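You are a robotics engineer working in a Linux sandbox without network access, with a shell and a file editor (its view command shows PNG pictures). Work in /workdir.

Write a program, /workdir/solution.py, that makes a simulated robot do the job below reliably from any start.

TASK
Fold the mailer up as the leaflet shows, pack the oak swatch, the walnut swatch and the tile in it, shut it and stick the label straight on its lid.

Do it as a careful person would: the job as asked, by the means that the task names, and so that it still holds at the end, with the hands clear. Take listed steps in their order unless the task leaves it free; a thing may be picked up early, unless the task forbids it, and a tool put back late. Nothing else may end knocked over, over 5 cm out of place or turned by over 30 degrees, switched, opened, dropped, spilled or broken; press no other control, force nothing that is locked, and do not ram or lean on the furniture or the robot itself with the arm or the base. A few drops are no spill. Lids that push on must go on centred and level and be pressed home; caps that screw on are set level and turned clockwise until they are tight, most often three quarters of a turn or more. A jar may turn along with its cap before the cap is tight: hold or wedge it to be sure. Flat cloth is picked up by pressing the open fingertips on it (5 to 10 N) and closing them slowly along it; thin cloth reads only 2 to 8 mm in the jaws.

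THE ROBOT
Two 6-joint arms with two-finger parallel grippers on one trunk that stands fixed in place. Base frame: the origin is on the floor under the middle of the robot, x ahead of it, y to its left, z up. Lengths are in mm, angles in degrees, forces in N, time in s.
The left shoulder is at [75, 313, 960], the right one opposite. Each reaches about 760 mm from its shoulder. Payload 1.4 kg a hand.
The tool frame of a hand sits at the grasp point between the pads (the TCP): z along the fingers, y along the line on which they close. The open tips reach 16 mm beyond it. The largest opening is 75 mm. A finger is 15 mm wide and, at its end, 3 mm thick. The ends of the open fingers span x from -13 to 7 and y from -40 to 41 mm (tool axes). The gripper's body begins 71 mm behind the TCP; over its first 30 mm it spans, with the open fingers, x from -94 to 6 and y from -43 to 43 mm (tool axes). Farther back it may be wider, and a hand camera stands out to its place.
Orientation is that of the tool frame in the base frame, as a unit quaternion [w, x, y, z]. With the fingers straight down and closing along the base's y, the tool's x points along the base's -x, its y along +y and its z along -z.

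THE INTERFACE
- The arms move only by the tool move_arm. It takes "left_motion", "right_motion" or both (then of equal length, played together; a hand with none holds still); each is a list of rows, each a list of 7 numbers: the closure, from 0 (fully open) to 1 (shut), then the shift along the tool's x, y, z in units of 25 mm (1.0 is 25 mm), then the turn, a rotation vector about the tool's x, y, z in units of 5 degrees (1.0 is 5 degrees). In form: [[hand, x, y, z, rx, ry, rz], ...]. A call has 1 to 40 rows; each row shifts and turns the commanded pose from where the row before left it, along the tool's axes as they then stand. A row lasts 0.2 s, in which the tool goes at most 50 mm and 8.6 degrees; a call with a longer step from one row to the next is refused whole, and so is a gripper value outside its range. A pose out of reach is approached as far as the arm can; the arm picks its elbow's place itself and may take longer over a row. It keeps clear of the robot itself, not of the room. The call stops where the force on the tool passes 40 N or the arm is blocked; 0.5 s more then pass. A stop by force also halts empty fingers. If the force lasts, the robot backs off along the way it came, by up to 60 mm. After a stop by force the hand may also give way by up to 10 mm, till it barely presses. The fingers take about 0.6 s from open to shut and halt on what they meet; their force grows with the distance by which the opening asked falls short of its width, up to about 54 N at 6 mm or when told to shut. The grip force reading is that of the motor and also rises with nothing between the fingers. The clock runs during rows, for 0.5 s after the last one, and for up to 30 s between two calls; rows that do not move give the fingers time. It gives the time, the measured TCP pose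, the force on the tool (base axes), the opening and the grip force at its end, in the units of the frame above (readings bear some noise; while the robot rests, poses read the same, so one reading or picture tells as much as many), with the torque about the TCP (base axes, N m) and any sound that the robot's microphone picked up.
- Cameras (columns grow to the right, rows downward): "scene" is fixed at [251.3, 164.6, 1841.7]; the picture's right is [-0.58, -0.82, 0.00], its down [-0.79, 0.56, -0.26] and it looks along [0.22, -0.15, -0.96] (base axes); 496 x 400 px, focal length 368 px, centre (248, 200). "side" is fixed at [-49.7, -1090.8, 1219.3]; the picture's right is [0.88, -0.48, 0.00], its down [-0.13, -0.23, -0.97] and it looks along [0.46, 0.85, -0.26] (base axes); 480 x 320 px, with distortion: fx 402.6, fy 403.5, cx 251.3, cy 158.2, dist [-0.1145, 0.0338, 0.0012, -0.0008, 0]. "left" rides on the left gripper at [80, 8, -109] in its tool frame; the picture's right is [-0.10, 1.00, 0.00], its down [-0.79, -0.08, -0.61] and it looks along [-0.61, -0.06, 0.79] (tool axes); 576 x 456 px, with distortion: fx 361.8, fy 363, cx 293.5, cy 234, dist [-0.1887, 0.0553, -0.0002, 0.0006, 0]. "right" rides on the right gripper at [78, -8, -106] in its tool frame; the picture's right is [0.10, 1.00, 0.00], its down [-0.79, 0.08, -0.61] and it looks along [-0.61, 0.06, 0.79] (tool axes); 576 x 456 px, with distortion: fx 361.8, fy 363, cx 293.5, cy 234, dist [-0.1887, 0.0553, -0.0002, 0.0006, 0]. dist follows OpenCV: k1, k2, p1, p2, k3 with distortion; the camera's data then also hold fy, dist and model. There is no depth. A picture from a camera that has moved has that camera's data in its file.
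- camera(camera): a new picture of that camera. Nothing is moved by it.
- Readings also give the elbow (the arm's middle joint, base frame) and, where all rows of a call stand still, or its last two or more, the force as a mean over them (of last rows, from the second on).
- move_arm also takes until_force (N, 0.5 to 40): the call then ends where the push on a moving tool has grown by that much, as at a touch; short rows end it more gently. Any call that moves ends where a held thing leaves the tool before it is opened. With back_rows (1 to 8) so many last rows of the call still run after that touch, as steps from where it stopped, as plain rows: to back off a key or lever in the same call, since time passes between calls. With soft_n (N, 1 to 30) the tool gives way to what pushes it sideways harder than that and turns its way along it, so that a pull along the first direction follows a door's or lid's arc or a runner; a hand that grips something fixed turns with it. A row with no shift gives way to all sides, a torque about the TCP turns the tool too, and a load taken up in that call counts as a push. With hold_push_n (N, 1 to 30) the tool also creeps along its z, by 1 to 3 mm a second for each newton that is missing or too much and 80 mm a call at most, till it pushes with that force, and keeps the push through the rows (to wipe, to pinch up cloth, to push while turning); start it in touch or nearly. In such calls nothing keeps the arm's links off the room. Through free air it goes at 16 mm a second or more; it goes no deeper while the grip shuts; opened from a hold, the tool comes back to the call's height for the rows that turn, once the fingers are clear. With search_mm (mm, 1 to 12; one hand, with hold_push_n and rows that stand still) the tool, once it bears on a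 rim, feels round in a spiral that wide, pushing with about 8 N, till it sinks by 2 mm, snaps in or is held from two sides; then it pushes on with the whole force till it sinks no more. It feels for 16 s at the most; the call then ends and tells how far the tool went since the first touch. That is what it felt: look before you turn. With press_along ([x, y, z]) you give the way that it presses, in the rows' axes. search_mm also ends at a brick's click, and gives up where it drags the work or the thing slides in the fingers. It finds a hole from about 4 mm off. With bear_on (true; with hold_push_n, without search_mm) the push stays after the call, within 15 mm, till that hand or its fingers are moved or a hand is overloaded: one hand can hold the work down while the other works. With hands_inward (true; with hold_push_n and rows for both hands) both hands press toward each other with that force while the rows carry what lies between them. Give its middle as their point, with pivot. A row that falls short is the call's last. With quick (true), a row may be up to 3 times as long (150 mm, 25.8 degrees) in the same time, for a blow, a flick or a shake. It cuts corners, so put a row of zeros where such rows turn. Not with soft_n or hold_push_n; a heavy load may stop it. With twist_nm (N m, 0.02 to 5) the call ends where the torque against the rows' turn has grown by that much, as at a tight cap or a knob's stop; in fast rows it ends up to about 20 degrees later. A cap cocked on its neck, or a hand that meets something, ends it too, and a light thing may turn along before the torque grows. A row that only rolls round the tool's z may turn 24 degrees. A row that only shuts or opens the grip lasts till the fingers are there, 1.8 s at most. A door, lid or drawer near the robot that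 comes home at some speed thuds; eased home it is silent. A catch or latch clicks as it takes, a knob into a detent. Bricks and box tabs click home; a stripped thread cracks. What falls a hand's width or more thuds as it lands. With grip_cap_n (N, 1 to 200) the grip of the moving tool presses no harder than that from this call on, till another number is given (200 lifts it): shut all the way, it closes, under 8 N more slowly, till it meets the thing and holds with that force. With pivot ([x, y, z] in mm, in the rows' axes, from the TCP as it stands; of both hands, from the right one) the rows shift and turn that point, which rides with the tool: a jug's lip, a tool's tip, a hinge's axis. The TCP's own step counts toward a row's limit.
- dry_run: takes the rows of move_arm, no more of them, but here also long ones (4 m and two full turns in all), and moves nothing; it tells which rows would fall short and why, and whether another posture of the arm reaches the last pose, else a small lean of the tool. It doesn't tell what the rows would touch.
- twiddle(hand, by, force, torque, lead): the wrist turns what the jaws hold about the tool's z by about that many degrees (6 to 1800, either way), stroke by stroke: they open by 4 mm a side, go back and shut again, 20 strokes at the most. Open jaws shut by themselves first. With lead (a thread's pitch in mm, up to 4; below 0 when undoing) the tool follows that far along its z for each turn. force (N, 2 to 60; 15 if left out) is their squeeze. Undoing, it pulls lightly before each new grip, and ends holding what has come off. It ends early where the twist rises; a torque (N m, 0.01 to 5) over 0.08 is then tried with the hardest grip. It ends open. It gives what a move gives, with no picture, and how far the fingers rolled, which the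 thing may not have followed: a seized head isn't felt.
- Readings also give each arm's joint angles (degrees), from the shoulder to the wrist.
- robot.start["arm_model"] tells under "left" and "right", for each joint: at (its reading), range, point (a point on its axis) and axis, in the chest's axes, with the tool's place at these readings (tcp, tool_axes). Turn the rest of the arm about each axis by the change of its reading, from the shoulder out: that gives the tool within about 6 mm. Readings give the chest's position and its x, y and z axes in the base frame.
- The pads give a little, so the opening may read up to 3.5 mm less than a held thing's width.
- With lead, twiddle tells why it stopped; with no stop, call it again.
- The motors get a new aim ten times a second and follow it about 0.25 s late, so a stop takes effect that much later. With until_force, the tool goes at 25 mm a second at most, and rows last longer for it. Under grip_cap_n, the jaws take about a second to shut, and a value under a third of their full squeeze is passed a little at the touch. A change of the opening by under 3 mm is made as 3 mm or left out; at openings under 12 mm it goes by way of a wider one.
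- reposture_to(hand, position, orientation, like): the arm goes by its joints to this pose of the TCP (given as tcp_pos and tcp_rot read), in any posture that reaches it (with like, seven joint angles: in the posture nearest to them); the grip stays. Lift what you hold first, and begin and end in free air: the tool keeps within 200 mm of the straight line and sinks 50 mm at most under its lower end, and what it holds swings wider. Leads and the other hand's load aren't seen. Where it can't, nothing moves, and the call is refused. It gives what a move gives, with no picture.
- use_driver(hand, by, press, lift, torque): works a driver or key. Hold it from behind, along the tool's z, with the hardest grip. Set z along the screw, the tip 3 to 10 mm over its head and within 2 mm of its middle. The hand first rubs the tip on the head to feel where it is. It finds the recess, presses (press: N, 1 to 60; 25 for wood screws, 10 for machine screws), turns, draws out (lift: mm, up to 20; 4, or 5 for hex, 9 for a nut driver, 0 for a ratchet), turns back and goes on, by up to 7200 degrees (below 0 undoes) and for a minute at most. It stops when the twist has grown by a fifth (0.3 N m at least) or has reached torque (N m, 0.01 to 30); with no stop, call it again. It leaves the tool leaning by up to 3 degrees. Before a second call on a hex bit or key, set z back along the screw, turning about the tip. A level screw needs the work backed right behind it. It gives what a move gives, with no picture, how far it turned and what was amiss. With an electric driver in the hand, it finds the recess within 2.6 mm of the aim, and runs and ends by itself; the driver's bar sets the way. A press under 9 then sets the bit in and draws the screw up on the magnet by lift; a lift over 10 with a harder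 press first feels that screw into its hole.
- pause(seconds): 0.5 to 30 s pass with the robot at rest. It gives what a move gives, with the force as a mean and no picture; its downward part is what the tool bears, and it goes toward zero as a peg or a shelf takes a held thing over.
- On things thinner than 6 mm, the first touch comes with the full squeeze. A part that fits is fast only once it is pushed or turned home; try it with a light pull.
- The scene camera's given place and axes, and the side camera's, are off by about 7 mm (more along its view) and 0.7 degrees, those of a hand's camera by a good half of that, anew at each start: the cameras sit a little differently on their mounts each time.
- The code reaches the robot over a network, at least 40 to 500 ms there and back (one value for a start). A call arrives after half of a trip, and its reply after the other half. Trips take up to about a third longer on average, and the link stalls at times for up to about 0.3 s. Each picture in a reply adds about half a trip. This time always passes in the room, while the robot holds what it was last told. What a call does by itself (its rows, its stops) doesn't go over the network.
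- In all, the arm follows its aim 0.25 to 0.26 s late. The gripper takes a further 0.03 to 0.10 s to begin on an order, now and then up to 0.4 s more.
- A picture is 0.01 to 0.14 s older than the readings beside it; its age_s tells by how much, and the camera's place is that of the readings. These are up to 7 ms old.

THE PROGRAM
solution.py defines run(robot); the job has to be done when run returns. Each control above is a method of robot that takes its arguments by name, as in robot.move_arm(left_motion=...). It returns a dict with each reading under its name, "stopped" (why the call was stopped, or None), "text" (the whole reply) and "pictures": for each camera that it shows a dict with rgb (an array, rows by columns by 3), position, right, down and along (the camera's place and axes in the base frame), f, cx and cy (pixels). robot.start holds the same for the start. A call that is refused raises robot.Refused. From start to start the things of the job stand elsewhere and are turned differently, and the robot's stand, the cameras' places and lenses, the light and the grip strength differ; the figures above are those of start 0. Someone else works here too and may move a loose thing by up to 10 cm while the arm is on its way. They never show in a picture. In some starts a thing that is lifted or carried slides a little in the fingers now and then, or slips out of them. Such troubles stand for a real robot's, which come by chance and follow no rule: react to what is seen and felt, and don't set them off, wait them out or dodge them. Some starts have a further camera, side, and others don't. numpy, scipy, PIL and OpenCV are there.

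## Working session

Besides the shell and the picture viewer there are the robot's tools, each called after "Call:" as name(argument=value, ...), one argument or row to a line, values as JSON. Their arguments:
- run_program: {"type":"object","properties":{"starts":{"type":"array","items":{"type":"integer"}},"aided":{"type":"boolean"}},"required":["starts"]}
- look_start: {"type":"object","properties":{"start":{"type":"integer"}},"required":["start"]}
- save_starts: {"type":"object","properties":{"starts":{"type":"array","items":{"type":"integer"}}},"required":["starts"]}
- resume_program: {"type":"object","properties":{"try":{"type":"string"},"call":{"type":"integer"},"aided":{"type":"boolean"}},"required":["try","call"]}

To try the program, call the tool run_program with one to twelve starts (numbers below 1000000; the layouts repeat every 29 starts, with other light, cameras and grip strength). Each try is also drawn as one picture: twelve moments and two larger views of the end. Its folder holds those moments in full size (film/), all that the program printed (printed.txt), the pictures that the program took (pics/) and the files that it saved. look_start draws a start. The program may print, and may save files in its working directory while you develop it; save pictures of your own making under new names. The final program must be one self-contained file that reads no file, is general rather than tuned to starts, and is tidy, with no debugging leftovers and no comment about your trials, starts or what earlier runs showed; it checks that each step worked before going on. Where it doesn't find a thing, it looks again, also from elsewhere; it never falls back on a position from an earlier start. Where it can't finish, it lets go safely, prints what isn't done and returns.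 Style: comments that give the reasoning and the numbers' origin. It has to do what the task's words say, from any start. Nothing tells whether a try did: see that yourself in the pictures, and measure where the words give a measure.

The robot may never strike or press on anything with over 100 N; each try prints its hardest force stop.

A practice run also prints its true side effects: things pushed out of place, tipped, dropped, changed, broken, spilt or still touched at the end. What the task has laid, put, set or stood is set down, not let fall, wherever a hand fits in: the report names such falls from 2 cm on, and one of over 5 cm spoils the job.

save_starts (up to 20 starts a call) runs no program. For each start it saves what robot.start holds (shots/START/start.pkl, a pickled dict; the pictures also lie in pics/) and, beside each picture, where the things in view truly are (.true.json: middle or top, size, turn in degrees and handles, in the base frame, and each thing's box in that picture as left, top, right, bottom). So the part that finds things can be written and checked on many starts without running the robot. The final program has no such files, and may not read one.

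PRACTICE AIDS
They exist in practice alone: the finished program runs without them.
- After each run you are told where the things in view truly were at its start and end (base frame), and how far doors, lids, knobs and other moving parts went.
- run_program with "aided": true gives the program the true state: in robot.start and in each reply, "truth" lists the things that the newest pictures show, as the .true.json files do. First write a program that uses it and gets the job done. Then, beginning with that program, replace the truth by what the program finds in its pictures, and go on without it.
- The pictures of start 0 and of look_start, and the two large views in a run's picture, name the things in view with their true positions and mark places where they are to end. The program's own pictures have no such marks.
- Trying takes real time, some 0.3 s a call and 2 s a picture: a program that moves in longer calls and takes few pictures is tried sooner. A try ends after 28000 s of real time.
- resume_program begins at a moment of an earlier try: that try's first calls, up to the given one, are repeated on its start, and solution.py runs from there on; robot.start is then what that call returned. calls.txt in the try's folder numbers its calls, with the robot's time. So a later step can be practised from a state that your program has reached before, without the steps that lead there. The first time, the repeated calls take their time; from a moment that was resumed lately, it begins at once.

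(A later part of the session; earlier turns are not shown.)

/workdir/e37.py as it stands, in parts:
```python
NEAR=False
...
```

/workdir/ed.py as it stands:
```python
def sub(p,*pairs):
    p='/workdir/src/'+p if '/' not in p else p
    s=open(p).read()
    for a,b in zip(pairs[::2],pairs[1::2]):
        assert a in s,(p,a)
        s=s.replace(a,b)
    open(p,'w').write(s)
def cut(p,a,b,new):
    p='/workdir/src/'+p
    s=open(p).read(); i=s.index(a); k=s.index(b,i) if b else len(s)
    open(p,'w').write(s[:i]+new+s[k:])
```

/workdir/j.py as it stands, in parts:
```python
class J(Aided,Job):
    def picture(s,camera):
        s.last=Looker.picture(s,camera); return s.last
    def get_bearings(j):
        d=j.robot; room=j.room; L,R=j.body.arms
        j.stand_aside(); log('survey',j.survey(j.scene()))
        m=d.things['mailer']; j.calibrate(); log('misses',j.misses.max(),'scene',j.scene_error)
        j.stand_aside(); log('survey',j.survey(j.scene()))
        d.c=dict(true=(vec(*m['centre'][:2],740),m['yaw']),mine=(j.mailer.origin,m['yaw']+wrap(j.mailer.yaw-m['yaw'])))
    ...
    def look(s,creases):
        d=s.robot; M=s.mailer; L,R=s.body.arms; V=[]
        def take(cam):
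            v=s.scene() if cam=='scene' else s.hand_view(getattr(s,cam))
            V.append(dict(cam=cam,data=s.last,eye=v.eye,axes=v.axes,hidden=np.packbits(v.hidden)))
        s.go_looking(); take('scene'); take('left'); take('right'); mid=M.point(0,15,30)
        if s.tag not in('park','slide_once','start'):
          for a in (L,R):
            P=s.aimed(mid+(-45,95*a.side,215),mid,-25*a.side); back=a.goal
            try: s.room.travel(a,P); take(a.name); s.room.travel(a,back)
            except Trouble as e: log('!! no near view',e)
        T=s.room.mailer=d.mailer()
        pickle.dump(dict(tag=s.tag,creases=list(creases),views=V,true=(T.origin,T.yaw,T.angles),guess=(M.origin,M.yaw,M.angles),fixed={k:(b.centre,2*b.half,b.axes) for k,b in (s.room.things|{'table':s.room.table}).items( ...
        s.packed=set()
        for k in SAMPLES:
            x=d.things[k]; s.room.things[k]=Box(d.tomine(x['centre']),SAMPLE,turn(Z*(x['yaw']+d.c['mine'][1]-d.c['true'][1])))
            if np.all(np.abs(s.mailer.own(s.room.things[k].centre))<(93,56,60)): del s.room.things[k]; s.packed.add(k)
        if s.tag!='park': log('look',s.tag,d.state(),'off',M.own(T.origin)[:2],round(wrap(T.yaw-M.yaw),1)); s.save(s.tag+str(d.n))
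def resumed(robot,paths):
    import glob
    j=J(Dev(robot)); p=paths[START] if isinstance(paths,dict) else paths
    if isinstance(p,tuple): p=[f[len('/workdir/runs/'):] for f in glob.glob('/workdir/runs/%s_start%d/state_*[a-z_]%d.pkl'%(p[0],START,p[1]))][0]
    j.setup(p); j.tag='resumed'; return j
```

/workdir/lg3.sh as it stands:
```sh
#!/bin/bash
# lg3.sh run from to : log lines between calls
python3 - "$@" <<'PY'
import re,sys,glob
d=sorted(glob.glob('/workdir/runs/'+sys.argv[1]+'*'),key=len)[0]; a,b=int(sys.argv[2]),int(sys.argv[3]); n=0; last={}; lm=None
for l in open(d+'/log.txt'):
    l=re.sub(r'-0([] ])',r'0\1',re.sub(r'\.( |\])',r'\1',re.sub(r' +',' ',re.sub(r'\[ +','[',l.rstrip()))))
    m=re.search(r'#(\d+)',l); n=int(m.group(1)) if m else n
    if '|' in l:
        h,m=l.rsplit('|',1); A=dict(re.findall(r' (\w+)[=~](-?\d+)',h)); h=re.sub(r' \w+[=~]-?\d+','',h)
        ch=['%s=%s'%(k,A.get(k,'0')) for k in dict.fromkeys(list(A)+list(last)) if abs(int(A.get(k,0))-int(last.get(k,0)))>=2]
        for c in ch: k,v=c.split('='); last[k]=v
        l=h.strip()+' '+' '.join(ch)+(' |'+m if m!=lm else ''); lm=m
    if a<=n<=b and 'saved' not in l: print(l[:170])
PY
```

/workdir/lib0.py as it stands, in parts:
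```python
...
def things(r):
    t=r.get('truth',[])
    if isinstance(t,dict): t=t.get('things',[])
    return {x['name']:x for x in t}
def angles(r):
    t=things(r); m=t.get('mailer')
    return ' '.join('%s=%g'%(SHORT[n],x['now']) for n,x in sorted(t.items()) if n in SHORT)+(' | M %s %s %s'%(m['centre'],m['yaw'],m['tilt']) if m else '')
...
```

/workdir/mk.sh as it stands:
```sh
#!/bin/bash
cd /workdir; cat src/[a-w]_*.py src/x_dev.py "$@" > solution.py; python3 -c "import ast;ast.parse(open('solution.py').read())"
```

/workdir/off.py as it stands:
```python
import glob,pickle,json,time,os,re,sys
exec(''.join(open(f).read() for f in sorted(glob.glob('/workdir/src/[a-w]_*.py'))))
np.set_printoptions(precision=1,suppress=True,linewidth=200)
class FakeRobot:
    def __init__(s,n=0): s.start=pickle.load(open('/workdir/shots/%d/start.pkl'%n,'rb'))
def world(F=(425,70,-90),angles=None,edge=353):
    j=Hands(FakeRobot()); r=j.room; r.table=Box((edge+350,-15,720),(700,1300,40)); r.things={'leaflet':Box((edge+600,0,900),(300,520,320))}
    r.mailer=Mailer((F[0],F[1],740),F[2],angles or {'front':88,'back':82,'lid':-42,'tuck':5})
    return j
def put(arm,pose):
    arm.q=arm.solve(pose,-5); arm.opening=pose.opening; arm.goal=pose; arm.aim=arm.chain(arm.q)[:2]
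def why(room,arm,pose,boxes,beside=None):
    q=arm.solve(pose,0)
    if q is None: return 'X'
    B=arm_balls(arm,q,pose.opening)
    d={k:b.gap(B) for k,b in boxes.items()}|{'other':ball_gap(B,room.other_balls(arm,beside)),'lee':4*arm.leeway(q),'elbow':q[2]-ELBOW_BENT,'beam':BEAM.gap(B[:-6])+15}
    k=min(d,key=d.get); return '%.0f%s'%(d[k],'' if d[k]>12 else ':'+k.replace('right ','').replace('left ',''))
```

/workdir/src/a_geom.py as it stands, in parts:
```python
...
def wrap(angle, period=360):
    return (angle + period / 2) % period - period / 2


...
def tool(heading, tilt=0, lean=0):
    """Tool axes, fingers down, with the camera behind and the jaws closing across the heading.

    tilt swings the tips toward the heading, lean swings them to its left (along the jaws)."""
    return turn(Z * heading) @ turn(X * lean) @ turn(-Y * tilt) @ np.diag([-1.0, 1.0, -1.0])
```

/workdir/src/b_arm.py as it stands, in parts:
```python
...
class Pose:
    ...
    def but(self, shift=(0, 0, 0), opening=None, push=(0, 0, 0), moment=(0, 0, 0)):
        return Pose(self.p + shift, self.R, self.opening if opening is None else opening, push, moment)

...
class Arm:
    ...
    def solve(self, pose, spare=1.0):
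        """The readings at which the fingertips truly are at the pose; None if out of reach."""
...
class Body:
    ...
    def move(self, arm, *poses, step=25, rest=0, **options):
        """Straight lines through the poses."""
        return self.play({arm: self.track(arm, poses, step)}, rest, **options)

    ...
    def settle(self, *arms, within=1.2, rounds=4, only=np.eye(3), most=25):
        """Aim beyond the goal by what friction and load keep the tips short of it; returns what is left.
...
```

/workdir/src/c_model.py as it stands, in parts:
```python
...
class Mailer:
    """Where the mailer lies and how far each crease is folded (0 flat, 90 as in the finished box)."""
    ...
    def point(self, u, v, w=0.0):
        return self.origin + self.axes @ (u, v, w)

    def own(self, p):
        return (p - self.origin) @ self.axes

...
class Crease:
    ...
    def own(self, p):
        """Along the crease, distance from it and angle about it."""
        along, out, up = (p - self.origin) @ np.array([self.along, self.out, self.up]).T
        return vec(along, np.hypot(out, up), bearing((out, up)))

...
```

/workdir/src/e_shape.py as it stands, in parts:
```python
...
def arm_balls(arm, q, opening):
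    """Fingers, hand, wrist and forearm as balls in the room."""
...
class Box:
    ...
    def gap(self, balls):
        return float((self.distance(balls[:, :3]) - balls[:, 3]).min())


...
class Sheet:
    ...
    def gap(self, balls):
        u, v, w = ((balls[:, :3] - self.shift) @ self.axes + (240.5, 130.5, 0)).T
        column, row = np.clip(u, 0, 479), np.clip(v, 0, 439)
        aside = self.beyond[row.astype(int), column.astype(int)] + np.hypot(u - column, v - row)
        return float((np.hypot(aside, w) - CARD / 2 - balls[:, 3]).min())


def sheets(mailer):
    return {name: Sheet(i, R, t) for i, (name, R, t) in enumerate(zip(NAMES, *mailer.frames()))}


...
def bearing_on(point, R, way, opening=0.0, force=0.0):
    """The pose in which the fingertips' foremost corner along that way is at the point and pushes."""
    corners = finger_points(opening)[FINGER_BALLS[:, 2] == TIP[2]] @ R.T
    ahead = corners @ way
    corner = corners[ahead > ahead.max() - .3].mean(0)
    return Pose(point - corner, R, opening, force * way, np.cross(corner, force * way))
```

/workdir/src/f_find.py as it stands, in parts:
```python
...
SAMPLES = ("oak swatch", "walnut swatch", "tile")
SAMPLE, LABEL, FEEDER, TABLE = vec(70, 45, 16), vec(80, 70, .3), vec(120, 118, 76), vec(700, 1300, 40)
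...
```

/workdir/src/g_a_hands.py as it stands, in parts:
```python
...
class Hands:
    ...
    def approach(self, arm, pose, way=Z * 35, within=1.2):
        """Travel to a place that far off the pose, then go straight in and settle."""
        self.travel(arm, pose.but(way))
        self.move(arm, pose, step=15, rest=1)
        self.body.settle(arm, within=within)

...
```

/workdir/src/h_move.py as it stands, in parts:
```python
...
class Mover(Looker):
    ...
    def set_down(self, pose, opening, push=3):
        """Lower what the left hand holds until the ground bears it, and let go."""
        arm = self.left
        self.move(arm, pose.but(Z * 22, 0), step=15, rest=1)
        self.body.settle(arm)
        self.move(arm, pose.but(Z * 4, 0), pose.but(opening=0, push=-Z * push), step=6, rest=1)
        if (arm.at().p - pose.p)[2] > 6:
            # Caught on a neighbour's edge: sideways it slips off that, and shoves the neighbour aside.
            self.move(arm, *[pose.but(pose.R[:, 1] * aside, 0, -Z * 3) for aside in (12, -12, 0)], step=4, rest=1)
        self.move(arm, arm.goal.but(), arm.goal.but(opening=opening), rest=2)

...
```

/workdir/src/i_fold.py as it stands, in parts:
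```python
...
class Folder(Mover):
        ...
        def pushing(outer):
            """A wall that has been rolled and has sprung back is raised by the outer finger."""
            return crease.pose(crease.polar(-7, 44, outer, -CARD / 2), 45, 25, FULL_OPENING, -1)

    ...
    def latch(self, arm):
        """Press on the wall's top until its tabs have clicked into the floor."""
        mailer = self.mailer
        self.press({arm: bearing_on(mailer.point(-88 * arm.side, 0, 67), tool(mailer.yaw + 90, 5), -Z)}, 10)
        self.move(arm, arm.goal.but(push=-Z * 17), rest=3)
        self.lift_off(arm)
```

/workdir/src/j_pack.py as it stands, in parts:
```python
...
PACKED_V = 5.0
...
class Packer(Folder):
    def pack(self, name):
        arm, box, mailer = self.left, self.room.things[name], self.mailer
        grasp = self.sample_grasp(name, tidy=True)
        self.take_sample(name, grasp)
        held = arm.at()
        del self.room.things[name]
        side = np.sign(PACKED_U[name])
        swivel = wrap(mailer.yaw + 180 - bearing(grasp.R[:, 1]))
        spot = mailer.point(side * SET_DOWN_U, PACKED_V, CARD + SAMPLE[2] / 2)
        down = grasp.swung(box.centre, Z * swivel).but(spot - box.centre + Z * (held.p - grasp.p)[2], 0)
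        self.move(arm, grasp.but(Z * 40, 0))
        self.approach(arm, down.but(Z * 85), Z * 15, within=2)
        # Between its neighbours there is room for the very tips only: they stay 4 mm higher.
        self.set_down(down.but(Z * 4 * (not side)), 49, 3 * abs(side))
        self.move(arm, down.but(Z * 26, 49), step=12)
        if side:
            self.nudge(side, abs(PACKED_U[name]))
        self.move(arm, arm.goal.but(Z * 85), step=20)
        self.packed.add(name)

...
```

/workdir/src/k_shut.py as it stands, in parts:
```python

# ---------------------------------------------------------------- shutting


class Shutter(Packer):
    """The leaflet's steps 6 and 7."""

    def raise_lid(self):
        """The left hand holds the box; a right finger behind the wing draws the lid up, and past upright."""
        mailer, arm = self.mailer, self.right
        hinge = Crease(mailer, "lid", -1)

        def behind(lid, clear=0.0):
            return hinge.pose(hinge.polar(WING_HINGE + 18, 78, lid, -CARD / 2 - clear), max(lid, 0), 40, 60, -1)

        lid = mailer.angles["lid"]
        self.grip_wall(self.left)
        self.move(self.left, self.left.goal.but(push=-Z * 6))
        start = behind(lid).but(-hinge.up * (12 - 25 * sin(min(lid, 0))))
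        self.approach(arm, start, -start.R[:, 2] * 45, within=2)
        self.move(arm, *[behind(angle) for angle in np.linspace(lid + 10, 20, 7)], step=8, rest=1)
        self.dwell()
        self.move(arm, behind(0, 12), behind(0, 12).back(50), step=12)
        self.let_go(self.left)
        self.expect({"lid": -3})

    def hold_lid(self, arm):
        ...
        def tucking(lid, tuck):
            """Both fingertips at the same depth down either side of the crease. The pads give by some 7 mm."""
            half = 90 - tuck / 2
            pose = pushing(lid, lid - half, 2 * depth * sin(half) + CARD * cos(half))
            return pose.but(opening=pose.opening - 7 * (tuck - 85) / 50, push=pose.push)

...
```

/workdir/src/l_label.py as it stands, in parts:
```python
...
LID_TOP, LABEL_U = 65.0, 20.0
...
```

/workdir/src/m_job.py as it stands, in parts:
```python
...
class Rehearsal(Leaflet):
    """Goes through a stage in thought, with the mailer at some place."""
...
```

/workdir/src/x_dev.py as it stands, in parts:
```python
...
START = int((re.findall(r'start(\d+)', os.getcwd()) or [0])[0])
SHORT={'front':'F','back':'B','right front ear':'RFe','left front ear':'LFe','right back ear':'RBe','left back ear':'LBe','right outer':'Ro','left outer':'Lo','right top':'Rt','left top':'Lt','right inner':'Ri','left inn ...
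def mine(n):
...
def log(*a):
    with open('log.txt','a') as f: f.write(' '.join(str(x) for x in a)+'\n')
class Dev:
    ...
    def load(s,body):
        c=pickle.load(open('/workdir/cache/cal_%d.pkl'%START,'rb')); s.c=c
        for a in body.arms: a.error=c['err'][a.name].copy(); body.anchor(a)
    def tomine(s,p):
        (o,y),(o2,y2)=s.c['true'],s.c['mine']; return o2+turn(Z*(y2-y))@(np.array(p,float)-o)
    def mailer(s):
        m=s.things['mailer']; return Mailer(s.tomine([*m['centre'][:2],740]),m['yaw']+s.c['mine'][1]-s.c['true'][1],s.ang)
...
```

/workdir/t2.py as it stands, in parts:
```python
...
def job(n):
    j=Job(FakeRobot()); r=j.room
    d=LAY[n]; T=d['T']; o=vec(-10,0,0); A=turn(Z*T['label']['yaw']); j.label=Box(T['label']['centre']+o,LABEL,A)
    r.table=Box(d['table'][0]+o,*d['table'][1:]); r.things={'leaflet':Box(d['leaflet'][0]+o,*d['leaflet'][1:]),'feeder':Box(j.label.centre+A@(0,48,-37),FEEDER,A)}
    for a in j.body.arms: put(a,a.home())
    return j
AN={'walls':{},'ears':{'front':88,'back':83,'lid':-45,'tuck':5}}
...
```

Call:
resume_program(
  try="065_start0",
  call=415,
  aided=true,
)

```text
start 0: the program ran to its end; ended at 834 s after 49 calls; force stops 0; side effects: none; picture: runs/068_start0/film.png
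truly, at the start (base frame, mm): mailer middle [438.0, -3.0, 741.0], turned -88.0 degrees; oak swatch middle [640.0, 194.0, 748.0], turned 129.0 degrees; mailer inside top [442.0, -2.0, 743.0], turned -88.0 degrees; walnut swatch middle [683.0, 360.0, 748.0], turned 10.0 degrees; tile middle [446.0, 298.0, 748.0], turned 61.0 degrees; label middle [642.0, -330.0, 815.0], turned -105.0 degrees; mailer front wall middle [350.0, -5.0, 741.0], turned to -0.0 degrees (shut 90.0, open 0.0); mailer right front ear middle [355.0, -120.0, 741.0], turned to -0.0 degrees (shut 90.0, open 0.0); mailer left front ear middle [348.0, 110.0, 741.0], turned to -0.0 degrees (shut 90.0, open 0.0); mailer right outer wall middle [442.0, -127.0, 741.0], turned to -0.0 degrees (shut 90.0, open 0.0); mailer right wall top middle [443.0, -162.0, 741.0], turned to 0.0 degrees (shut 90.0, open 0.0); mailer right inner wall middle [444.0, -197.0, 741.0], turned to 0.0 degrees (shut 90.0, open 0.0); mailer left outer wall middle [434.0, 122.0, 741.0], turned to -0.0 degrees (shut 90.0, open 0.0); mailer back wall middle [526.0, 0.0, 741.0], turned to -0.0 degrees (shut 90.0, open 0.0); mailer right back ear middle [528.0, -115.0, 741.0], turned to 0.0 degrees (shut 90.0, open 0.0); mailer left wall top middle [433.0, 157.0, 741.0], turned to 0.0 degrees (shut 90.0, open 0.0)
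truly, at the end (base frame, mm): mailer middle [398.0, 15.0, 741.0], turned -88.0 degrees; oak swatch middle [579.0, 377.0, 748.0], turned -172.0 degrees; mailer inside top [402.0, 16.0, 743.0], turned -88.0 degrees; walnut swatch middle [683.0, 360.0, 748.0], turned 10.0 degrees; tile middle [486.0, 449.0, 748.0], turned 18.0 degrees; label middle [642.0, -330.0, 815.0], turned -105.0 degrees; mailer left wall top middle [394.0, 105.0, 805.0], turned to 80.9 degrees (shut 90.0, open 0.0); mailer left lid wing middle [491.0, 124.0, 841.0], turned to -1.3 degrees (shut 90.0, open 0.0); mailer right inner wall middle [406.0, -179.0, 742.0], turned to 0.3 degrees (shut 90.0, open 0.0); mailer left front ear middle [363.0, 104.0, 771.0], turned to 89.5 degrees (shut 90.0, open 0.0); mailer left outer wall middle [394.0, 109.0, 773.0], turned to 89.6 degrees (shut 90.0, open 0.0); mailer left inner wall middle [395.0, 102.0, 775.0], turned to 98.4 degrees (shut 90.0, open 0.0); mailer right wall top middle [404.0, -144.0, 742.0], turned to -0.3 degrees (shut 90.0, open 0.0); mailer right lid wing middle [499.0, -86.0, 842.0], turned to -0.9 degrees (shut 90.0, open 0.0); mailer left back ear middle [426.0, 107.0, 771.0], turned to 89.5 degrees (shut 90.0, open 0.0); mailer right front ear middle [371.0, -76.0, 771.0], turned to 88.6 degrees (shut 90.0, open 0.0)
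truly, parts that move: mailer front wall turns from 90 (shut) to 0 (open) degrees: -0 at the start, -0 to 90.9 on the way, 90.8 at the end; mailer right front ear turns from 90 (shut) to 0 (open) degrees: -0 at the start, -0 to 89 on the way, 88.6 at the end; mailer left front ear turns from 90 (shut) to 0 (open) degrees: -0 at the start, -0 to 90 on the way, 89.5 at the end; mailer right outer wall turns from 90 (shut) to 0 (open) degrees: -0 at the start, -0 to 4.7 on the way, 0.5 at the end; mailer right wall top turns from 90 (shut) to 0 (open) degrees: 0 at the start, -0.3 to 0 on the way, -0.3 at the end; mailer right inner wall turns from 90 (shut) to 0 (open) degrees: 0 at the start, 0 to 0.3 on the way, 0.3 at the end; mailer left outer wall turns from 90 (shut) to 0 (open) degrees: -0 at the start, -0 to 90.4 on the way, 89.6 at the end; mailer back wall turns from 90 (shut) to 0 (open) degrees: -0 at the start, -0 to 92.4 on the way, 90.3 at the end
```

```bash
cd /workdir && ./lg3.sh 068 415 500 | grep -v settled | cut -c1-120 | sed 's/| 39.*//'; ./lg3.sh 067_start7 717 740 | cut -c1-120
```

```text
#417 approach r [90 32 52] e[0 0 4] F[0 -1 0] o34 F=91 B=78 RFe=89 LFe=88 RBe=87 LBe=88 Lo=48 Lt=40 Li=66 lid=-48 tuck=1
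#420 roll_side r [89 31 47] e[-1 0 -2] F[0 0 0] o2 RBe=90 
#421 roll_side r [88 23 40] e[-2 2 -1] F[0 -1 9] o2 B=92
#423 approach l [-118 -1 53] e[-1 0 0] F[0 0 2] o75 
#424 roll_side l [-78 -2 67] e[-6 -2 -7] F[-2 1 0] o75 Lo=74
#425 roll_to l [-76 -3 52] e[-5 -3 -4] F[0 0 1] o55 Lo=76 Lt=42 Li=72 
#427 roll_side r [88 22 40] e[-2 2 -1] F[2 1 5] o2 
#428 roll_side r [89 27 43] e[-1 1 -2] F[2 -2 1] o2  
#429 roll_to l [-75 -3 50] e[-4 -3 -4] F[-2 -1 1] o55 
#431 roll_to l [-73 -3 44] e[1 -3 1] F[-1 -1 0] o43 Lo=85 Lt=48 Li=81
#433 roll_side r [89 25 41] e[-1 3 -1] F[0 -1 8] o2 
#434 roll_to l [-79 4 34] e[2 5 4] F[1 1 0] o28 Lo=88 Lt=57 Li=96 
#436 roll_to l [-87 4 29] e[4 5 5] F[1 -1 3] o10 LFe=90 LBe=90 Lo=90 Lt=65 Li=114 
#438 roll_side l [-87 4 28] e[3 5 3] F[2 0 4] o9 
#440 roll_side l [-86 6 30] e[4 7 5] F[0 -1 13] o9 
#441 roll_side l [-85 7 19] e[5 8 -5] F[1 0 16] o10 Lt=72 Li=108
#442 roll_side l [-85 5 11] e[5 6 -13] F[2 3 10] o10  
#443 let_go l [-84 5 10] e[1 0 -1] F[-1 0 0] o30  
#444 let_go l [-84 4 94] e[1 -1 -6] F[0 0 -1] o30 
#445 roll_side l [-84 4 94] e[1 -1 -6] F[0 -1 -1] o30 
#447 press l [-89 8 74] e[-1 1 0] F[2 1 2] o0 
#448 press l [-89 7 70] e[-1 0 2] F[0 1 12] o0 Lt=79 Li=100 
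!! #449 heard click, click
!! #449 heard: click, click
#449 latch l [-88 7 71] e[0 0 3] F[0 1 19] o0 Lt=81 Li=98
#450 lift_off l [-89 6 105] e[-1 -1 -6] F[-1 0 0] o0  
#451 let_go r [90 26 42] e[2 0 0] F[1 -1 0] o30 RBe=87 
#452 let_go r [90 25 88] e[2 -1 -4] F[0 0 -1] o30 
#453 roll_side r [90 25 87] e[2 -1 -4] F[-1 0 -1] o30 
look roll_side B=90 
>> #717 shut the lid
#719 approach l [-6 39 162] e[2 -2 4] F[1 1 2] o75  | 395 24 741 y-89 t0
#720 settled l [-8 39 159] e[0 -1 1] F[-1 -2 1] o75 
#721 shut_lid l [-8 -36 117] e[0 3 -2] F[2 4 -1] o75 lid=47 | 393 24 741 y-88 t0
#723 settled l [-8 -39 119] e[0 0 0] F[1 1 1] o75 lid=45 | 389 24 741 y-88 t0
#724 shut_lid l [-8 -32 121] e[0 -6 3] F[-2 -3 1] o52 tuck=88 | 385 24 741 y-86 t0
#725 shut_lid l [-8 -22 111] e[1 -9 -2] F[-5 -2 1] o22 lid=54 tuck=136 | 394 24 741 y-87 t0
!! #726 stopped stopped in row 1 (left hand): the held thing left the tool; the commanded pose is now the measured one
#727 carry_on l [-9 -30 85] e[0 -4 -1] F[0 -1 2] o20 r [273 -56 239] e[-1 0 1] F[0 0 0] o74 lid=73 tuck=140 | 396 24 741
#727 shut_lid l [-9 -30 85] e[0 -4 -1] F[0 -1 2] o20 
#728 shut_lid l [-11 -51 84] e[-3 -2 -2] F[-1 -1 2] o62 lid=76 tuck=101 | 395 25 741 y-87 t0
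#729 shut_lid l [-11 -58 80] e[-2 0 13] F[-1 -1 11] o75 lid=80 tuck=98 | 393 25 741 y-87 t0
#730 shut_lid l [-10 -56 82] e[-2 2 14] F[-1 -1 18] o75 
#732 lift_off l [-11 -55 148] e[-1 0 -4] F[2 3 0] o75 lid=75 tuck=101
look shut_lid  | 393 25 741 y-87 t0 off [-1 -2] 2.0
```

```bash
cd /workdir && python3 - <<'E'
from ed import *
sub('./j.py',"""        if s.tag not in('park','slide_once','start'):""","""        if NEAR and s.tag not in('park','slide_once','start'):""",'class J(','NEAR=True\nclass J(')
import pickle,glob
from off import *
for r in ('067_start7','067_start4','067_start19'):
  for f in sorted(glob.glob('runs/%s/look_*.pkl'%r),key=lambda f:int(f.split('_')[2])):
    if not any(k in f for k in('pack','tuck','shut')): continue
    d=pickle.load(open(f,'rb')); M=Mailer(*d['true']); A=M.angles
    print(f.split('/')[2][5:-4],*['%s %s %.0f'%(k[0],np.round(M.own(c)[:2]),wrap(y-M.yaw-90,180)) for k,(c,y) in d['things'].items() if k!='label' and abs(M.own(c)[0])<90],*([round(A[k]) for k in('lid','tuck','left wing','right wing')] if 'pack' not in f else []))
print(SAMPLE,LABEL)
E
cat src/l_label.py
```

```text
528_pack o [-48.   2.] -2
572_pack o [-48.   2.] -2 w [50.  5.] 1
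601_pack o [-55.   2.] -3 w [55.  7.] 4 t [0. 6.] 0
717_fold_tuck o [-54.   2.] -2 w [55.  7.] 4 t [1. 5.] 0 -7 81 93 92
743_shut_lid o [-56.   6.] -3 w [56.  8.] 5 t [0. 8.] 0 75 101 93 92
768_shut_lid o [-56.   6.] -4 w [56.  7.] 4 t [-1.  8.] 0 75 101 93 92
822_shut_lid o [-53.   8.] -4 w [53.  9.] 5 t [-1.  8.] 0 91 88 93 92
808_pack o [-52.   3.] -1
853_pack o [-52.   3.] -1 w [49.  4.] 1
887_pack o [-54.   3.] -1 w [55.  5.] 2 t [0. 3.] 0
1003_fold_tuck o [-54.   3.] -1 w [55.  6.] 2 t [0. 3.] 0 -8 83 92 94
1031_shut_lid o [-56.   3.] -1 w [54.  6.] 3 t [0. 3.] 1 77 100 92 94
1056_shut_lid o [-56.   9.] -3 w [51.  6.] 2 t [0. 6.] 0 77 100 92 94
1079_shut_lid o [-56.   8.] -3 w [51.  5.] 2 t [1. 5.] 0 91 88 91 94
560_pack o [-46.  16.] -11
622_pack o [-46.  15.] -12 w [50.  8.] 3
655_pack o [-42.  17.] -6 w [53.  9.] 2 t [ 6. 18.] 1
792_fold_tuck o [-43.  15.] -5 w [52.  4.] 0 t [ 5. 17.] -1 -8 83 94 90
819_shut_lid o [-44.  18.] -5 w [54.  6.] 1 t [ 5. 18.] -1 91 88 94 90
[70. 45. 16.] [80.  70.   0.3]

# ---------------------------------------------------------------- the label

PEEL_EDGE = -11.5       # where the label leaves the feeder, from its middle; 24 mm stand out
CORNER = vec(31, 11)    # the fingertips hold it this far beside its middle, and this far from that line
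LID_TOP, LABEL_U = 65.0, 20.0


class LabelGrip:
    """Jaws above and below a near corner of the label (end 1: the right one).

    The camera is on their right (side 1) or left, and skew turns them in their own plane."""

    def __init__(self, end, side, skew):
        self.end, self.side, self.skew = end, side, skew

    def holding(self, label, slope, opening=0.0):
        """The label lies flat but for that corner, which is bent up by the slope."""
        place = vec(self.end * CORNER[0], PEEL_EDGE - CORNER[1] * cos(slope), CORNER[1] * sin(slope))
        return Pose(label.centre + label.axes @ place,
                    tool(label.yaw + 90 + 90 * self.side, self.skew, self.side * (slope - 90)), opening)

    def taking(self, label, slope):
        """Before the label, with the lower fingertip under it, gripping it, peeling it, and clear of the feeder."""
        grip, axes = self.holding(label, slope), label.axes * (self.end, 1, 1)
        lower = label.centre + axes @ (CORNER[0], PEEL_EDGE - CORNER[1] - 2, -7)
        under = Pose(lower + 15 * grip.R[:, 1] * np.sign(grip.R[2, 1]), grip.R, 30)
        peeled = grip.swung(label.centre + axes @ (24, 0, 0), -14 * self.end * axes[:, 1])
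        return [under.but(axes @ (0, -30, 0)), under, grip, peeled,
                peeled.but(axes @ (-12, 0, 40)), peeled.but(axes @ (-20, 0, 85))]

    def laying(self, label, slope):
        """The label slopes straight out of the jaws, so its far edge touches first; then it is let down flat."""
        edge, R = label.centre + label.axes @ (0, LABEL[1] / 2, 0), self.holding(label, slope).R

        def hanging(angle):
            hinge = edge + (LABEL[1] / 2 - PEEL_EDGE) * label.axes @ (0, -cos(angle), sin(angle))
            return Pose(self.holding(label, slope).p + hinge - label.centre - PEEL_EDGE * label.axes[:, 1], R)

        return [hanging(slope).but(Z * 45)] + [hanging(angle) for angle in np.linspace(slope + 6, 0, 6)]


class Labeller(Shutter):
    """The leaflet's step 8."""

    def label_place(self):
        """As in the leaflet: a little to the right of the lid's middle, to be read from the front."""
        return Box(self.mailer.point(LABEL_U, 0, LID_TOP), LABEL, self.mailer.axes)

    def laying_slope(self, grip):
        """The flattest slope at which the hand can lay the label, or None."""
        return next((slope for slope in (22, 28, 35, 42, 50)
                     if self.room.margin(self.right, grip.laying(self.label_place(), slope), ("lid",)) > 3), None)

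    def take_label(self, label):
        """Peel the label off by a corner. Pulled by the middle or straight out, it takes the feeder along."""
        arm, best = self.right, (0, None, None)
        options = product(((-1, -15), (-1, -30), (-1, -38), (1, 0), (1, 15)), (25, 33, 42, 52, 62))
        for (side, skew), slope in sorted(options, key=lambda each: abs(each[0][1] + 15) + abs(each[1] - 33)):
            grip = LabelGrip(1, side, skew)
            margin = self.room.margin(arm, grip.taking(label, slope), ("feeder",))
            if margin > best[0] and self.laying_slope(grip):
                best = margin, grip, slope
            if best[0] > 14:
                break
        _, grip, slope = best
        if not grip:
            raise Trouble("the label is out of reach")
        before, under, held, *away = grip.taking(label, slope)
        self.approach(arm, before, label.axes @ (0, -10, 25))
        self.move(arm, under, step=8, rest=1)
        self.body.settle(arm, within=1.5)
        self.move(arm, under.toward(held, .5), held, step=3, rest=2)
        self.move(arm, *[pose.but(push=Z * 1.5) for pose in away], step=4, rest=1)
        return grip

    def lay_label(self, grip):
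        """Lay the label down, pin it with the left hand and draw the right one out from under its corner."""
        arm, place = self.right, self.label_place()
        over, *down = grip.laying(place, self.laying_slope(grip))
        self.approach(arm, over, Z * 30)
        self.move(arm, down[0], step=8, rest=1)
        self.body.settle(arm, within=1)
        self.move(arm, *down[1:], step=3, rest=1)
        self.press({self.left: bearing_on(self.mailer.point(LABEL_U - 18, 8, LID_TOP), tool(self.mailer.yaw - 20, 42), -Z)}, 8)
        up = arm.goal.R[:, 1] * np.sign(arm.goal.R[2, 1])
        free = arm.goal.but(up * 7, 14)
        self.move(arm, free, rest=1)
        self.move(arm, free.but(place.axes @ (0, -30, 3)), free.but(place.axes @ (20, -45, 30)), step=6)
        self.lift_off(self.left)

    def dab(self, u, v):
        return bearing_on(self.mailer.point(LABEL_U + u, v, LID_TOP), tool(self.mailer.yaw + 45, 24), -Z)

    def smooth_label(self):
        """Press it on all over, from the middle outward. Rubbing would push the light box about."""
        arm = self.left
        self.approach(arm, self.dab(0, 0).but(Z * 8))
        for u in (0, 16, 32, -16, -32):
            for v in (0, 24, -24):
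                pose = self.dab(u, v)
                self.move(arm, pose.but(Z * 10), pose, pose.but(push=-Z * 10), step=8, rest=2)
                self.move(arm, pose, pose.but(Z * 10), step=8)
        self.lift_off(arm)

    def stick_label(self):
        grip = self.take_label(self.label)
        self.lay_label(grip)
        self.go_home(self.right)
        self.smooth_label()
        self.labelled = True
```

```bash
cd /workdir && cat src/e_shape.py; ./lg3.sh 067_start7 580 600 | cut -c1-100
```

```text
# ---------------------------------------------------------------- room for the hands

# A finger's sections from its tip up, measured in side views: tool z, its back in x, its thickness.
FINGER = ((16, -8, 3), (3, -18, 6), (-10, -28, 9), (-19, -37, 13), (-28, -47, 19), (-37, -66, 26),
          (-45, -94, 33), (-58, -94, 33))
# The hand as balls (x, y, z, radius) in tool axes: the shut fingers; the body, wrist and camera.
FINGER_BALLS = np.array([(x, side * (y + 1e-6), z, 0) for z, back, thick in FINGER for side in (-1, 1)
                         for x in np.linspace(back, 7, 2 + int((7 - back) / 12))
                         for y in np.linspace(0, thick, 2 + int(thick / 12))])
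BODY_BALLS = np.array([(x, y, -72, 12) for x in np.linspace(-84, -4, 6) for y in np.linspace(-42, 42, 6)]
                      + [(-CRANK, 0, z, 31) for z in range(-95, -200, -20)] + [(-80, y, -92, 14) for y in (-16, 16)]
                      + [(x, 0, -120, 5) for x in range(-10, 80, 10)] + [(90, y, -117, 19) for y in (-8, 8)], float)
ELBOW_BENT = 28     # a straighter arm reads small torques as large forces, and is stopped


def finger_points(opening):
    """Points on both fingers, from the middle between their tips, in tool axes."""
    return FINGER_BALLS[:, :3] - TIP + np.outer(np.sign(FINGER_BALLS[:, 1]), Y) * max(opening, 0) / 2


def arm_balls(arm, q, opening):
    """Fingers, hand, wrist and forearm as balls in the room."""
    read, _, points, axes = arm.chain(q)
    p, R = arm.truly(q)
    points = points + p - read
    motor = [[*(points[4] + arm.side * axes[4] * d), 38] for d in (0, 20, 40, 58)]
    links = [[*(points[3] + (other - points[3]) * t), 40]
             for other, steps in ((points[4], (.5,)), (points[2], (0, .15, .3, .45, .6, .8, 1))) for t in steps]
    return np.vstack([np.c_[p + (finger_points(opening) + TIP) @ R.T, FINGER_BALLS[:, 3]],
                      np.c_[p + BODY_BALLS[:, :3] @ R.T, BODY_BALLS[:, 3]], motor, links])


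def whole_arm(arm):
    """The arm as it stands, as balls, with its upper arm."""
    shoulder, elbow = arm.chain(arm.q)[2][1:3]
    return np.vstack([arm_balls(arm, arm.q, arm.opening),
                      [[*(shoulder + (elbow - shoulder) * t), 60] for t in np.linspace(0, 1, 8)]])


def ball_gap(a, b):
    """The least distance between two sets of balls."""
    square = (a[:, :3] ** 2).sum(1)[:, None] + (b[:, :3] ** 2).sum(1) - 2 * a[:, :3] @ b[:, :3].T
    return float((np.sqrt(np.maximum(square, 0)) - a[:, 3:] - b[:, 3]).min())


class Box:
    def __init__(self, centre, size, axes=np.eye(3)):
        self.centre, self.half, self.axes = np.array(centre, float), np.array(size, float) / 2, axes

    @property
    def yaw(self):
        return bearing(self.axes[:, 0])

    def distance(self, points):
        """From the box's surface; below zero inside."""
        beyond = np.abs((points - self.centre) @ self.axes) - self.half
        return np.linalg.norm(np.maximum(beyond, 0), axis=-1) + np.minimum(beyond.max(-1), 0)

    def gap(self, balls):
        return float((self.distance(balls[:, :3]) - balls[:, 3]).min())


# The beam that the arms stand on, 20 mm larger all round: the robot keeps clear of it by its own readings.
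BEAM = Box((30, 0, 803), (280, 920, 104))


class Sheet:
    """One of the mailer's panels where it stands."""

    BEYOND = [cv2.distanceTransform((PANEL_MAP != i).astype(np.uint8), cv2.DIST_L2, 5) for i in range(len(NAMES))]

    def __init__(self, index, axes, shift):
        self.beyond, self.axes, self.shift = self.BEYOND[index], axes, shift

    def gap(self, balls):
        u, v, w = ((balls[:, :3] - self.shift) @ self.axes + (240.5, 130.5, 0)).T
        column, row = np.clip(u, 0, 479), np.clip(v, 0, 439)
        aside = self.beyond[row.astype(int), column.astype(int)] + np.hypot(u - column, v - row)
        return float((np.hypot(aside, w) - CARD / 2 - balls[:, 3]).min())


def sheets(mailer):
    return {name: Sheet(i, R, t) for i, (name, R, t) in enumerate(zip(NAMES, *mailer.frames()))}


class Room:
    """What the hands have to keep clear of, and ways round it."""

    def __init__(self, body):
        self.body = body
        self.table = None       # a Box
        self.things = {}        # name: Box of the feeder, the leaflet and the samples
        self.mailer = None

    @property
    def top(self):
        return self.table.centre[2] + self.table.half[2]

    @property
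    def edge(self):
        return self.table.centre[0] - self.table.half[0]

    def obstacles(self, mailer=None):
        mailer = mailer or self.mailer
        return {"table": self.table} | self.things | (sheets(mailer) if mailer else {})

    def other_balls(self, arm, pose=None):
        """The other arm as it stands, or as it would at the pose."""
        other = self.body.other(arm)
        q = other.solve(pose, spare=-3) if pose else other.q
        return arm_balls(other, q, (pose or other).opening)

    @staticmethod
    def clearance(arm, q, opening, boxes, other, touching=()):
        """The arm's least distance from anything; its fingers may touch what touching names."""
        balls = arm_balls(arm, q, opening)
        gaps = [BEAM.gap(balls[:-6]) + 15, ball_gap(balls, other) - 5]
        gaps += [box.gap(balls[len(FINGER_BALLS) * (name in touching):]) for name, box in boxes.items()]
        return min(gaps)

    def margin(self, arm, poses, touching=(), beside=None, boxes=None):
        """The least clearance over the poses; a degree of a joint's leeway counts as 4 mm."""
        boxes = self.obstacles() if boxes is None else boxes
        other, least = self.other_balls(arm, beside), np.inf
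        for pose in poses:
            q = arm.solve(pose, spare=0)
            if q is None:
                return -np.inf
            aim = q + arm.yielding(q, pose)
            least = min(least, 4 * arm.leeway(q), 4 * arm.leeway(aim), min(q[2], aim[2]) - ELBOW_BENT,
                        self.clearance(arm, q, pose.opening, boxes, other, touching))
            if pose.push.any():
                least = min(least, self.clearance(arm, aim, pose.opening, {}, other))
        return least

    def way_clearance(self, arm, poses, boxes, other, enough):
        """The least clearance on a swing through the poses, leaving out its very ends."""
        q, way = arm.q, []
        for pose in poses:
            aim = arm.solve(pose, spare=1 if pose is poses[-1] else 5)
            if aim is None:
                return -np.inf
            way += [(a, pose.opening) for a in self.body.between(arm, q, aim, step=22, angle=10)]
            q = aim
        least = np.inf
        for q, opening in way[:-1]:
            least = min(least, self.clearance(arm, q, max(opening, arm.opening), boxes, other))
            if least < enough:
                break
        return least

    def travel(self, arm, pose, least=3, ample=22):
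        """Swing through free air to the pose, by the first way that is well clear or else the clearest."""
        boxes, other, here = self.obstacles(), self.other_balls(arm), arm.at().but(opening=arm.goal.opening)

        def raised(end, height):
            """Above that end of the way; drawn in toward the shoulder where it would be out of reach."""
            inward = unit((arm.shoulder - end.p) * (1, 1, 0))
            for drawn in (0, 20, 40, 70):
                over = end.but(Z * max(height - end.p[2], 0) + inward * drawn)
                q = arm.solve(over, spare=5)
                if q is not None and q[2] > ELBOW_BENT:
                    break
            return over

        ways = [[pose]] + [[raised(here, height), raised(pose, height), pose]
                           for height in self.top + vec(70, 120, 170, 230)]
        for leaving in (raised(here, self.top + 120), raised(here, self.top + 200), here.but(Y * 100 * arm.side),
                        here.back(60)):
            ways += [[leaving, *between, raised(pose, self.top + height), pose] for height in (120, 200)
                     for between in ([], [arm.home().but(opening=pose.opening)])]
        # By the joints the tips go along an arc; more stations keep them near the straight lines.
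        ways += [[a.toward(b, t).but(opening=pose.opening) for a, b in zip([here] + way, way) for t in (.3, .6, 1)]
                 for way in ways]
        least = min(least, self.clearance(arm, arm.q, arm.opening, boxes, other) - 2)
        best, chosen = least, None
        for way in ways:
            clearance = self.way_clearance(arm, way, boxes, other, best)
            if clearance > best + 2 * bool(chosen):
                best, chosen = clearance, way
            if best >= ample:
                break
        if not chosen:
            raise Trouble("no free way for the %s hand" % arm.name)
        if not self.body.swing(arm, *chosen, rest=1):
            raise Trouble("the %s hand met something on its way" % arm.name)


def bearing_on(point, R, way, opening=0.0, force=0.0):
    """The pose in which the fingertips' foremost corner along that way is at the point and pushes."""
    corners = finger_points(opening)[FINGER_BALLS[:, 2] == TIP[2]] @ R.T
    ahead = corners @ way
    corner = corners[ahead > ahead.max() - .3].mean(0)
    return Pose(point - corner, R, opening, force * way, np.cross(corner, force * way))
#580 take_sample l [-350 178 5] e[0 0 -1] F[0 2 1] o44 
#581 pack l [-349 170 32] e[1 -8 -14] F[0 0 -3] o44 
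#583 approach l [-1 -1 90] e[-1 -6 -2] F[0 0 -1] o44 
#584 settled l [0 3 91] e[0 -2 -1] F[-1 -1 -1] o44 
#585 set_down l [2 7 37] e[2 2 3] F[0 0 0] o44 
#586 settled l [0 5 33] e[0 0 0] F[0 1 -1] o44 
#587 set_down l [-1 5 10] e[-1 0 -2] F[-1 -1 0] o44 
#588 set_down l [0 6 10] e[0 1 -1] F[-1 -1 1] o49 
#589 pack l [0 6 30] e[0 1 -4] F[0 0 -1] o49 
#590 pack l [0 7 115] e[0 2 -4] F[0 1 0] o49 
look pack  | 396 25 741 y-88 t0 off [0 0] 0.0
```

```bash
cd /workdir && python3 - <<'E'
from ed import *
sub('j_pack.py','''        # Between its neighbours there is room for the very tips only: they stay 4 mm higher.
        self.set_down(down.but(Z * 4 * (not side)), 49, 3 * abs(side))
        self.move(arm, down.but(Z * 26, 49), step=12)
''','''        # Between its neighbours there is room for the very tips only: they stay 6 mm higher.
        self.set_down(down.but(Z * 6 * (not side)), 48, 3 * abs(side))
        self.move(arm, down.but(Z * 26, 48), step=12)
''')
open('src/j_pack.py','a').write('''
    def gather(self, side):
        """Push an outer sample back from where the wing will come down, to 2 mm from the middle one."""
        arm = self.left

        def tips(u, w):
            """Leaning by the fingers' taper, the tips get right into the corner; there they are 6 mm thick."""
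            return bearing_on(self.mailer.point(side * u, PACKED_V, w), tool(self.mailer.yaw + 90, 15, -28 * side), -Z)

        self.approach(arm, tips(76, 30), Z * 60, within=1.5)
        self.move(arm, tips(82, 24), rest=1)
        self.body.settle(arm, rounds=1)
        self.move(arm, tips(82, 11), step=4, rest=1)
        self.move(arm, tips(74, 11), step=4, rest=1)
        self.body.settle(arm, rounds=3)
        self.move(arm, tips(74, 30), tips(60, 90), step=15)
''')
sub('h_move.py','''[2] > 6:''','''[2] > 5:''','for aside in (12, -12, 0)','for aside in (10, -10, 0)')
sub('k_shut.py','''        lid = mailer.angles["lid"]
        self.approach(arm, pushing(lid, force=0, radius=92).but(-hinge.up * 10), Z * 45, within=2)
        self.move(arm, *[pushing(angle, radius=92 - angle * .3) for angle in np.linspace(10, 48, 5)], step=8, rest=1)
        self.body.settle(arm, within=1.5, rounds=2)
        self.move(arm, tucking(48, 85), step=5, rest=3, grip_cap_n=20)
        self.move(arm, *[tucking(47, tuck) for tuck in (95, 105, 115, 125, 135)], step=4, rest=2)
        self.move(arm, *[tucking(lid, 135) for lid in (54, 61, 68)], step=4, rest=2)
        self.move(arm, pushing(70, 30, 38, 2.5), pushing(72, 15, 50, 3), pushing(74, 5, 62, 3), step=3, rest=1)
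''','''        lid = mailer.angles["lid"]
        self.approach(arm, pushing(lid - 6, force=0, radius=92 - lid * .3), Z * 45, within=2)
        if lid < TUCKED:
            self.move(arm, *[pushing(angle, radius=92 - angle * .3) for angle in np.linspace(min(lid + 15, 48), 48, 5)],
                      step=8, rest=1)
            self.body.settle(arm, within=1.5, rounds=2)
            self.move(arm, tucking(48, 85), step=5, rest=3, grip_cap_n=20)
            self.move(arm, *[tucking(47, tuck) for tuck in (95, 105, 115, 125, 135)], step=4, rest=2)
            self.move(arm, *[tucking(angle, 135) for angle in (54, 61, 68)], step=4, rest=2)
            self.move(arm, pushing(70, 30, 38, 2.5), pushing(72, 15, 50, 3), pushing(74, 5, 62, 3), step=3, rest=1)
''','''# ---------------------------------------------------------------- shutting

''','''# ---------------------------------------------------------------- shutting

TUCKED = 64     # a lid stays farther down than this only with its flap inside the front wall

''')
sub('l_label.py','self.mailer.point(LABEL_U, 0, LID_TOP), LABEL','self.mailer.point(LABEL_U, 5, LID_TOP), LABEL')
sub('i_fold.py','push=-Z * 17), rest=3','push=-Z * 19), rest=3')
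E
cat > e37.py <<'E'
NEAR=False
def run(robot):
    j=resumed(robot,{7:('067',601),4:('067',887)})
    for s in (-1,1): j.gather(s)
    j.look([]); d=j.robot; M=j.mailer
    for k in SAMPLES: log('#%d'%d.n,k,M.own(d.tomine(d.things[k]['centre'])),wrap(d.things[k]['yaw']-d.things['mailer']['yaw']-90,180))
E
./mk.sh j.py e37.py; cat > t6.py <<'E'
from t2 import *
j=job(0); j.room.mailer=Mailer((0,0,0),0,AN['lid'])
for x,y,w in ((395,15,-89),(388,15,-80),(405,15,-98),(395,60,-89),(395,-10,-89)):
  for s in (-1,1):
    R=Rehearsal(j,Mailer((x,y,740),w)); R.body.things={}; R.gather(s); M=R.mailer
    P=bearing_on(M.point(s*79,5,11),tool(M.yaw+90,15,-28*s),-Z); B=arm_balls(R.left,R.left.solve(P),0)
    print(x,y,w,s,round(R.body.least),{k:round(v.gap(B)) for k,v in sheets(M).items() if v.gap(B)<8})
E
python3 t6.py
```

```text
Traceback (most recent call last):
  File "/workdir/t6.py", line 5, in <module>
    R=Rehearsal(j,Mailer((x,y,740),w)); R.body.things={}; R.gather(s); M=R.mailer
                                                          ~~~~~~~~^^^
  File "<string>", line 1880, in gather
  File "<string>", line 1220, in approach
  File "<string>", line 2217, in travel
  File "<string>", line 2185, in move
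  File "/workdir/t2.py", line 16, in note
    while f.f_code.co_name!='perform': N.append(f.f_code.co_name); f=f.f_back
          ^^^^^^^^
AttributeError: 'NoneType' object has no attribute 'f_code'
```

```bash
cd /workdir && sed -i "s/R.gather(s);/R.perform(Step('','','gather',[s]));/; s/print(x,y,w,s,round(R.body.least)/print(x,y,w,s,W.pop('gather')/" t6.py && python3 t6.py
```

```text
395 15 -89 -1 (np.float64(35.00016147517005), 'l:35/3 move') {'back': 1, 'lid': -6, 'left back ear': 4, 'left outer': 8, 'left top': 8, 'left inner': 1}
395 15 -89 1 (np.float64(64.71988917555748), 'l:65/3 travel') {'back': 1, 'lid': -6, 'right back ear': 4, 'right outer': 8, 'right top': 8, 'right inner': 1}
388 15 -80 -1 (np.float64(33.471669491533255), 'l:33/3 move') {'back': 1, 'lid': -6, 'left back ear': 4, 'left outer': 8, 'left top': 8, 'left inner': 1}
388 15 -80 1 (np.float64(67.66568716279795), 'l:68/5 travel') {'back': 1, 'lid': -6, 'right back ear': 4, 'right outer': 8, 'right top': 8, 'right inner': 1}
405 15 -98 -1 (np.float64(36.07398182053231), 'l:36/3 move') {'back': 1, 'lid': -6, 'left back ear': 4, 'left outer': 8, 'left top': 8, 'left inner': 1}
405 15 -98 1 (np.float64(60.45825615398175), 'l:60/3 travel') {'back': 1, 'lid': -6, 'right back ear': 4, 'right outer': 8, 'right top': 8, 'right inner': 1}
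395 60 -89 -1 (np.float64(49.52334093877185), 'l:50/3 move') {'back': 1, 'lid': -6, 'left back ear': 4, 'left outer': 8, 'left top': 8, 'left inner': 1}
395 60 -89 1 (np.float64(72.89775163249884), 'l:73/3 travel') {'back': 1, 'lid': -6, 'right back ear': 4, 'right outer': 8, 'right top': 8, 'right inner': 1}
395 -10 -89 -1 (np.float64(24.272239315142798), 'l:24/3 move') {'back': 1, 'lid': -6, 'left back ear': 4, 'left outer': 8, 'left top': 8, 'left inner': 1}
395 -10 -89 1 (np.float64(59.33524541754463), 'l:59/3 travel') {'back': 1, 'lid': -6, 'right back ear': 4, 'right outer': 8, 'right top': 8, 'right inner': 1}
```

```bash
cd /workdir && sed -i 's/tool(self.mailer.yaw + 90, 15, -28 \* side)/tool(self.mailer.yaw + 90, 26, -28 * side)/' src/j_pack.py && sed -i 's/M.yaw+90,15,/M.yaw+90,26,/' t6.py && python3 t6.py | head -2 && ./mk.sh j.py e37.py
```

```text
395 15 -89 -1 (np.float64(51.72092565662231), 'l:52/3 move') {'lid': 4, 'left back ear': 4, 'left outer': 8, 'left top': 4, 'left inner': 1}
395 15 -89 1 (np.float64(76.36190345781493), 'l:76/5 travel') {'lid': 4, 'right back ear': 4, 'right outer': 8, 'right top': 4, 'right inner': 1}
```

Call:
resume_program(
  try="067_start7",
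  call=601,
  aided=true,
)

```text
start 7: the program ran to its end; ended at 1056 s after 29 calls; force stops 0; side effects: none; picture: runs/069_start7/film.png
truly, at the start (base frame, mm): mailer middle [376.0, -58.0, 741.0], turned -121.0 degrees; oak swatch middle [353.0, 210.0, 748.0], turned 81.0 degrees; mailer inside top [379.0, -60.0, 743.0], turned -121.0 degrees; walnut swatch middle [332.0, 355.0, 748.0], turned -31.0 degrees; tile middle [530.0, 293.0, 748.0], turned 12.0 degrees; label middle [475.0, -475.0, 815.0], turned -83.0 degrees; mailer right outer wall middle [311.0, -165.0, 741.0], turned to -0.0 degrees (shut 90.0, open 0.0); mailer right front ear middle [242.0, -112.0, 741.0], turned to -0.0 degrees (shut 90.0, open 0.0); mailer right wall top middle [293.0, -195.0, 741.0], turned to 0.0 degrees (shut 90.0, open 0.0); mailer front wall middle [301.0, -13.0, 741.0], turned to 0.0 degrees (shut 90.0, open 0.0); mailer left front ear middle [361.0, 85.0, 741.0], turned to -0.0 degrees (shut 90.0, open 0.0); mailer right back ear middle [391.0, -201.0, 741.0], turned to 0.0 degrees (shut 90.0, open 0.0); mailer right inner wall middle [276.0, -224.0, 741.0], turned to 0.0 degrees (shut 90.0, open 0.0); mailer back wall middle [451.0, -104.0, 741.0], turned to -0.0 degrees (shut 90.0, open 0.0); mailer left inner wall middle [476.0, 108.0, 741.0], turned to 0.0 degrees (shut 90.0, open 0.0); mailer left wall top middle [458.0, 79.0, 741.0], turned to 0.0 degrees (shut 90.0, open 0.0)
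truly, at the end (base frame, mm): mailer middle [396.0, 24.0, 741.0], turned -88.0 degrees; oak swatch middle [397.0, 75.0, 751.0], turned 179.0 degrees; mailer inside top [400.0, 24.0, 743.0], turned -88.0 degrees; walnut swatch middle [402.0, -23.0, 751.0], turned 2.0 degrees; tile middle [402.0, 24.0, 751.0], turned 2.0 degrees; label middle [475.0, -475.0, 815.0], turned -83.0 degrees; mailer left wall top middle [393.0, 114.0, 804.0], turned to 91.0 degrees (shut 90.0, open 0.0); mailer left lid wing middle [491.0, 133.0, 841.0], turned to -1.3 degrees (shut 90.0, open 0.0); mailer left front ear middle [361.0, 113.0, 772.0], turned to 89.5 degrees (shut 90.0, open 0.0); mailer left outer wall middle [393.0, 118.0, 773.0], turned to 89.6 degrees (shut 90.0, open 0.0); mailer right wall top middle [399.0, -66.0, 805.0], turned to 84.5 degrees (shut 90.0, open 0.0); mailer left inner wall middle [393.0, 111.0, 773.0], turned to 88.4 degrees (shut 90.0, open 0.0); mailer right lid wing middle [498.0, -78.0, 841.0], turned to -0.9 degrees (shut 90.0, open 0.0); mailer left back ear middle [425.0, 115.0, 772.0], turned to 89.5 degrees (shut 90.0, open 0.0); mailer right front ear middle [367.0, -67.0, 772.0], turned to 89.5 degrees (shut 90.0, open 0.0); mailer right outer wall middle [399.0, -69.0, 773.0], turned to 89.6 degrees (shut 90.0, open 0.0)
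truly, parts that move: mailer right outer wall turns from 90 (shut) to 0 (open) degrees: -0 at the start, -6.5 to 90.4 on the way, 89.6 at the end; mailer right front ear turns from 90 (shut) to 0 (open) degrees: -0 at the start, -23.2 to 149.3 on the way, 89.5 at the end; mailer right wall top turns from 90 (shut) to 0 (open) degrees: 0 at the start, -0.4 to 99.6 on the way, 84.5 at the end; mailer front wall turns from 90 (shut) to 0 (open) degrees: 0 at the start, 0 to 144.8 on the way, 89.4 at the end; mailer left front ear turns from 90 (shut) to 0 (open) degrees: -0 at the start, -23.2 to 148.8 on the way, 89.5 at the end; mailer right back ear turns from 90 (shut) to 0 (open) degrees: 0 at the start, -12.3 to 147.1 on the way, 89.5 at the end; mailer right inner wall turns from 90 (shut) to 0 (open) degrees: 0 at the start, 0 to 111.6 on the way, 95.5 at the end; mailer back wall turns from 90 (shut) to 0 (open) degrees: -0 at the start, -0.1 to 145.6 on the way, 89.3 at the end
```

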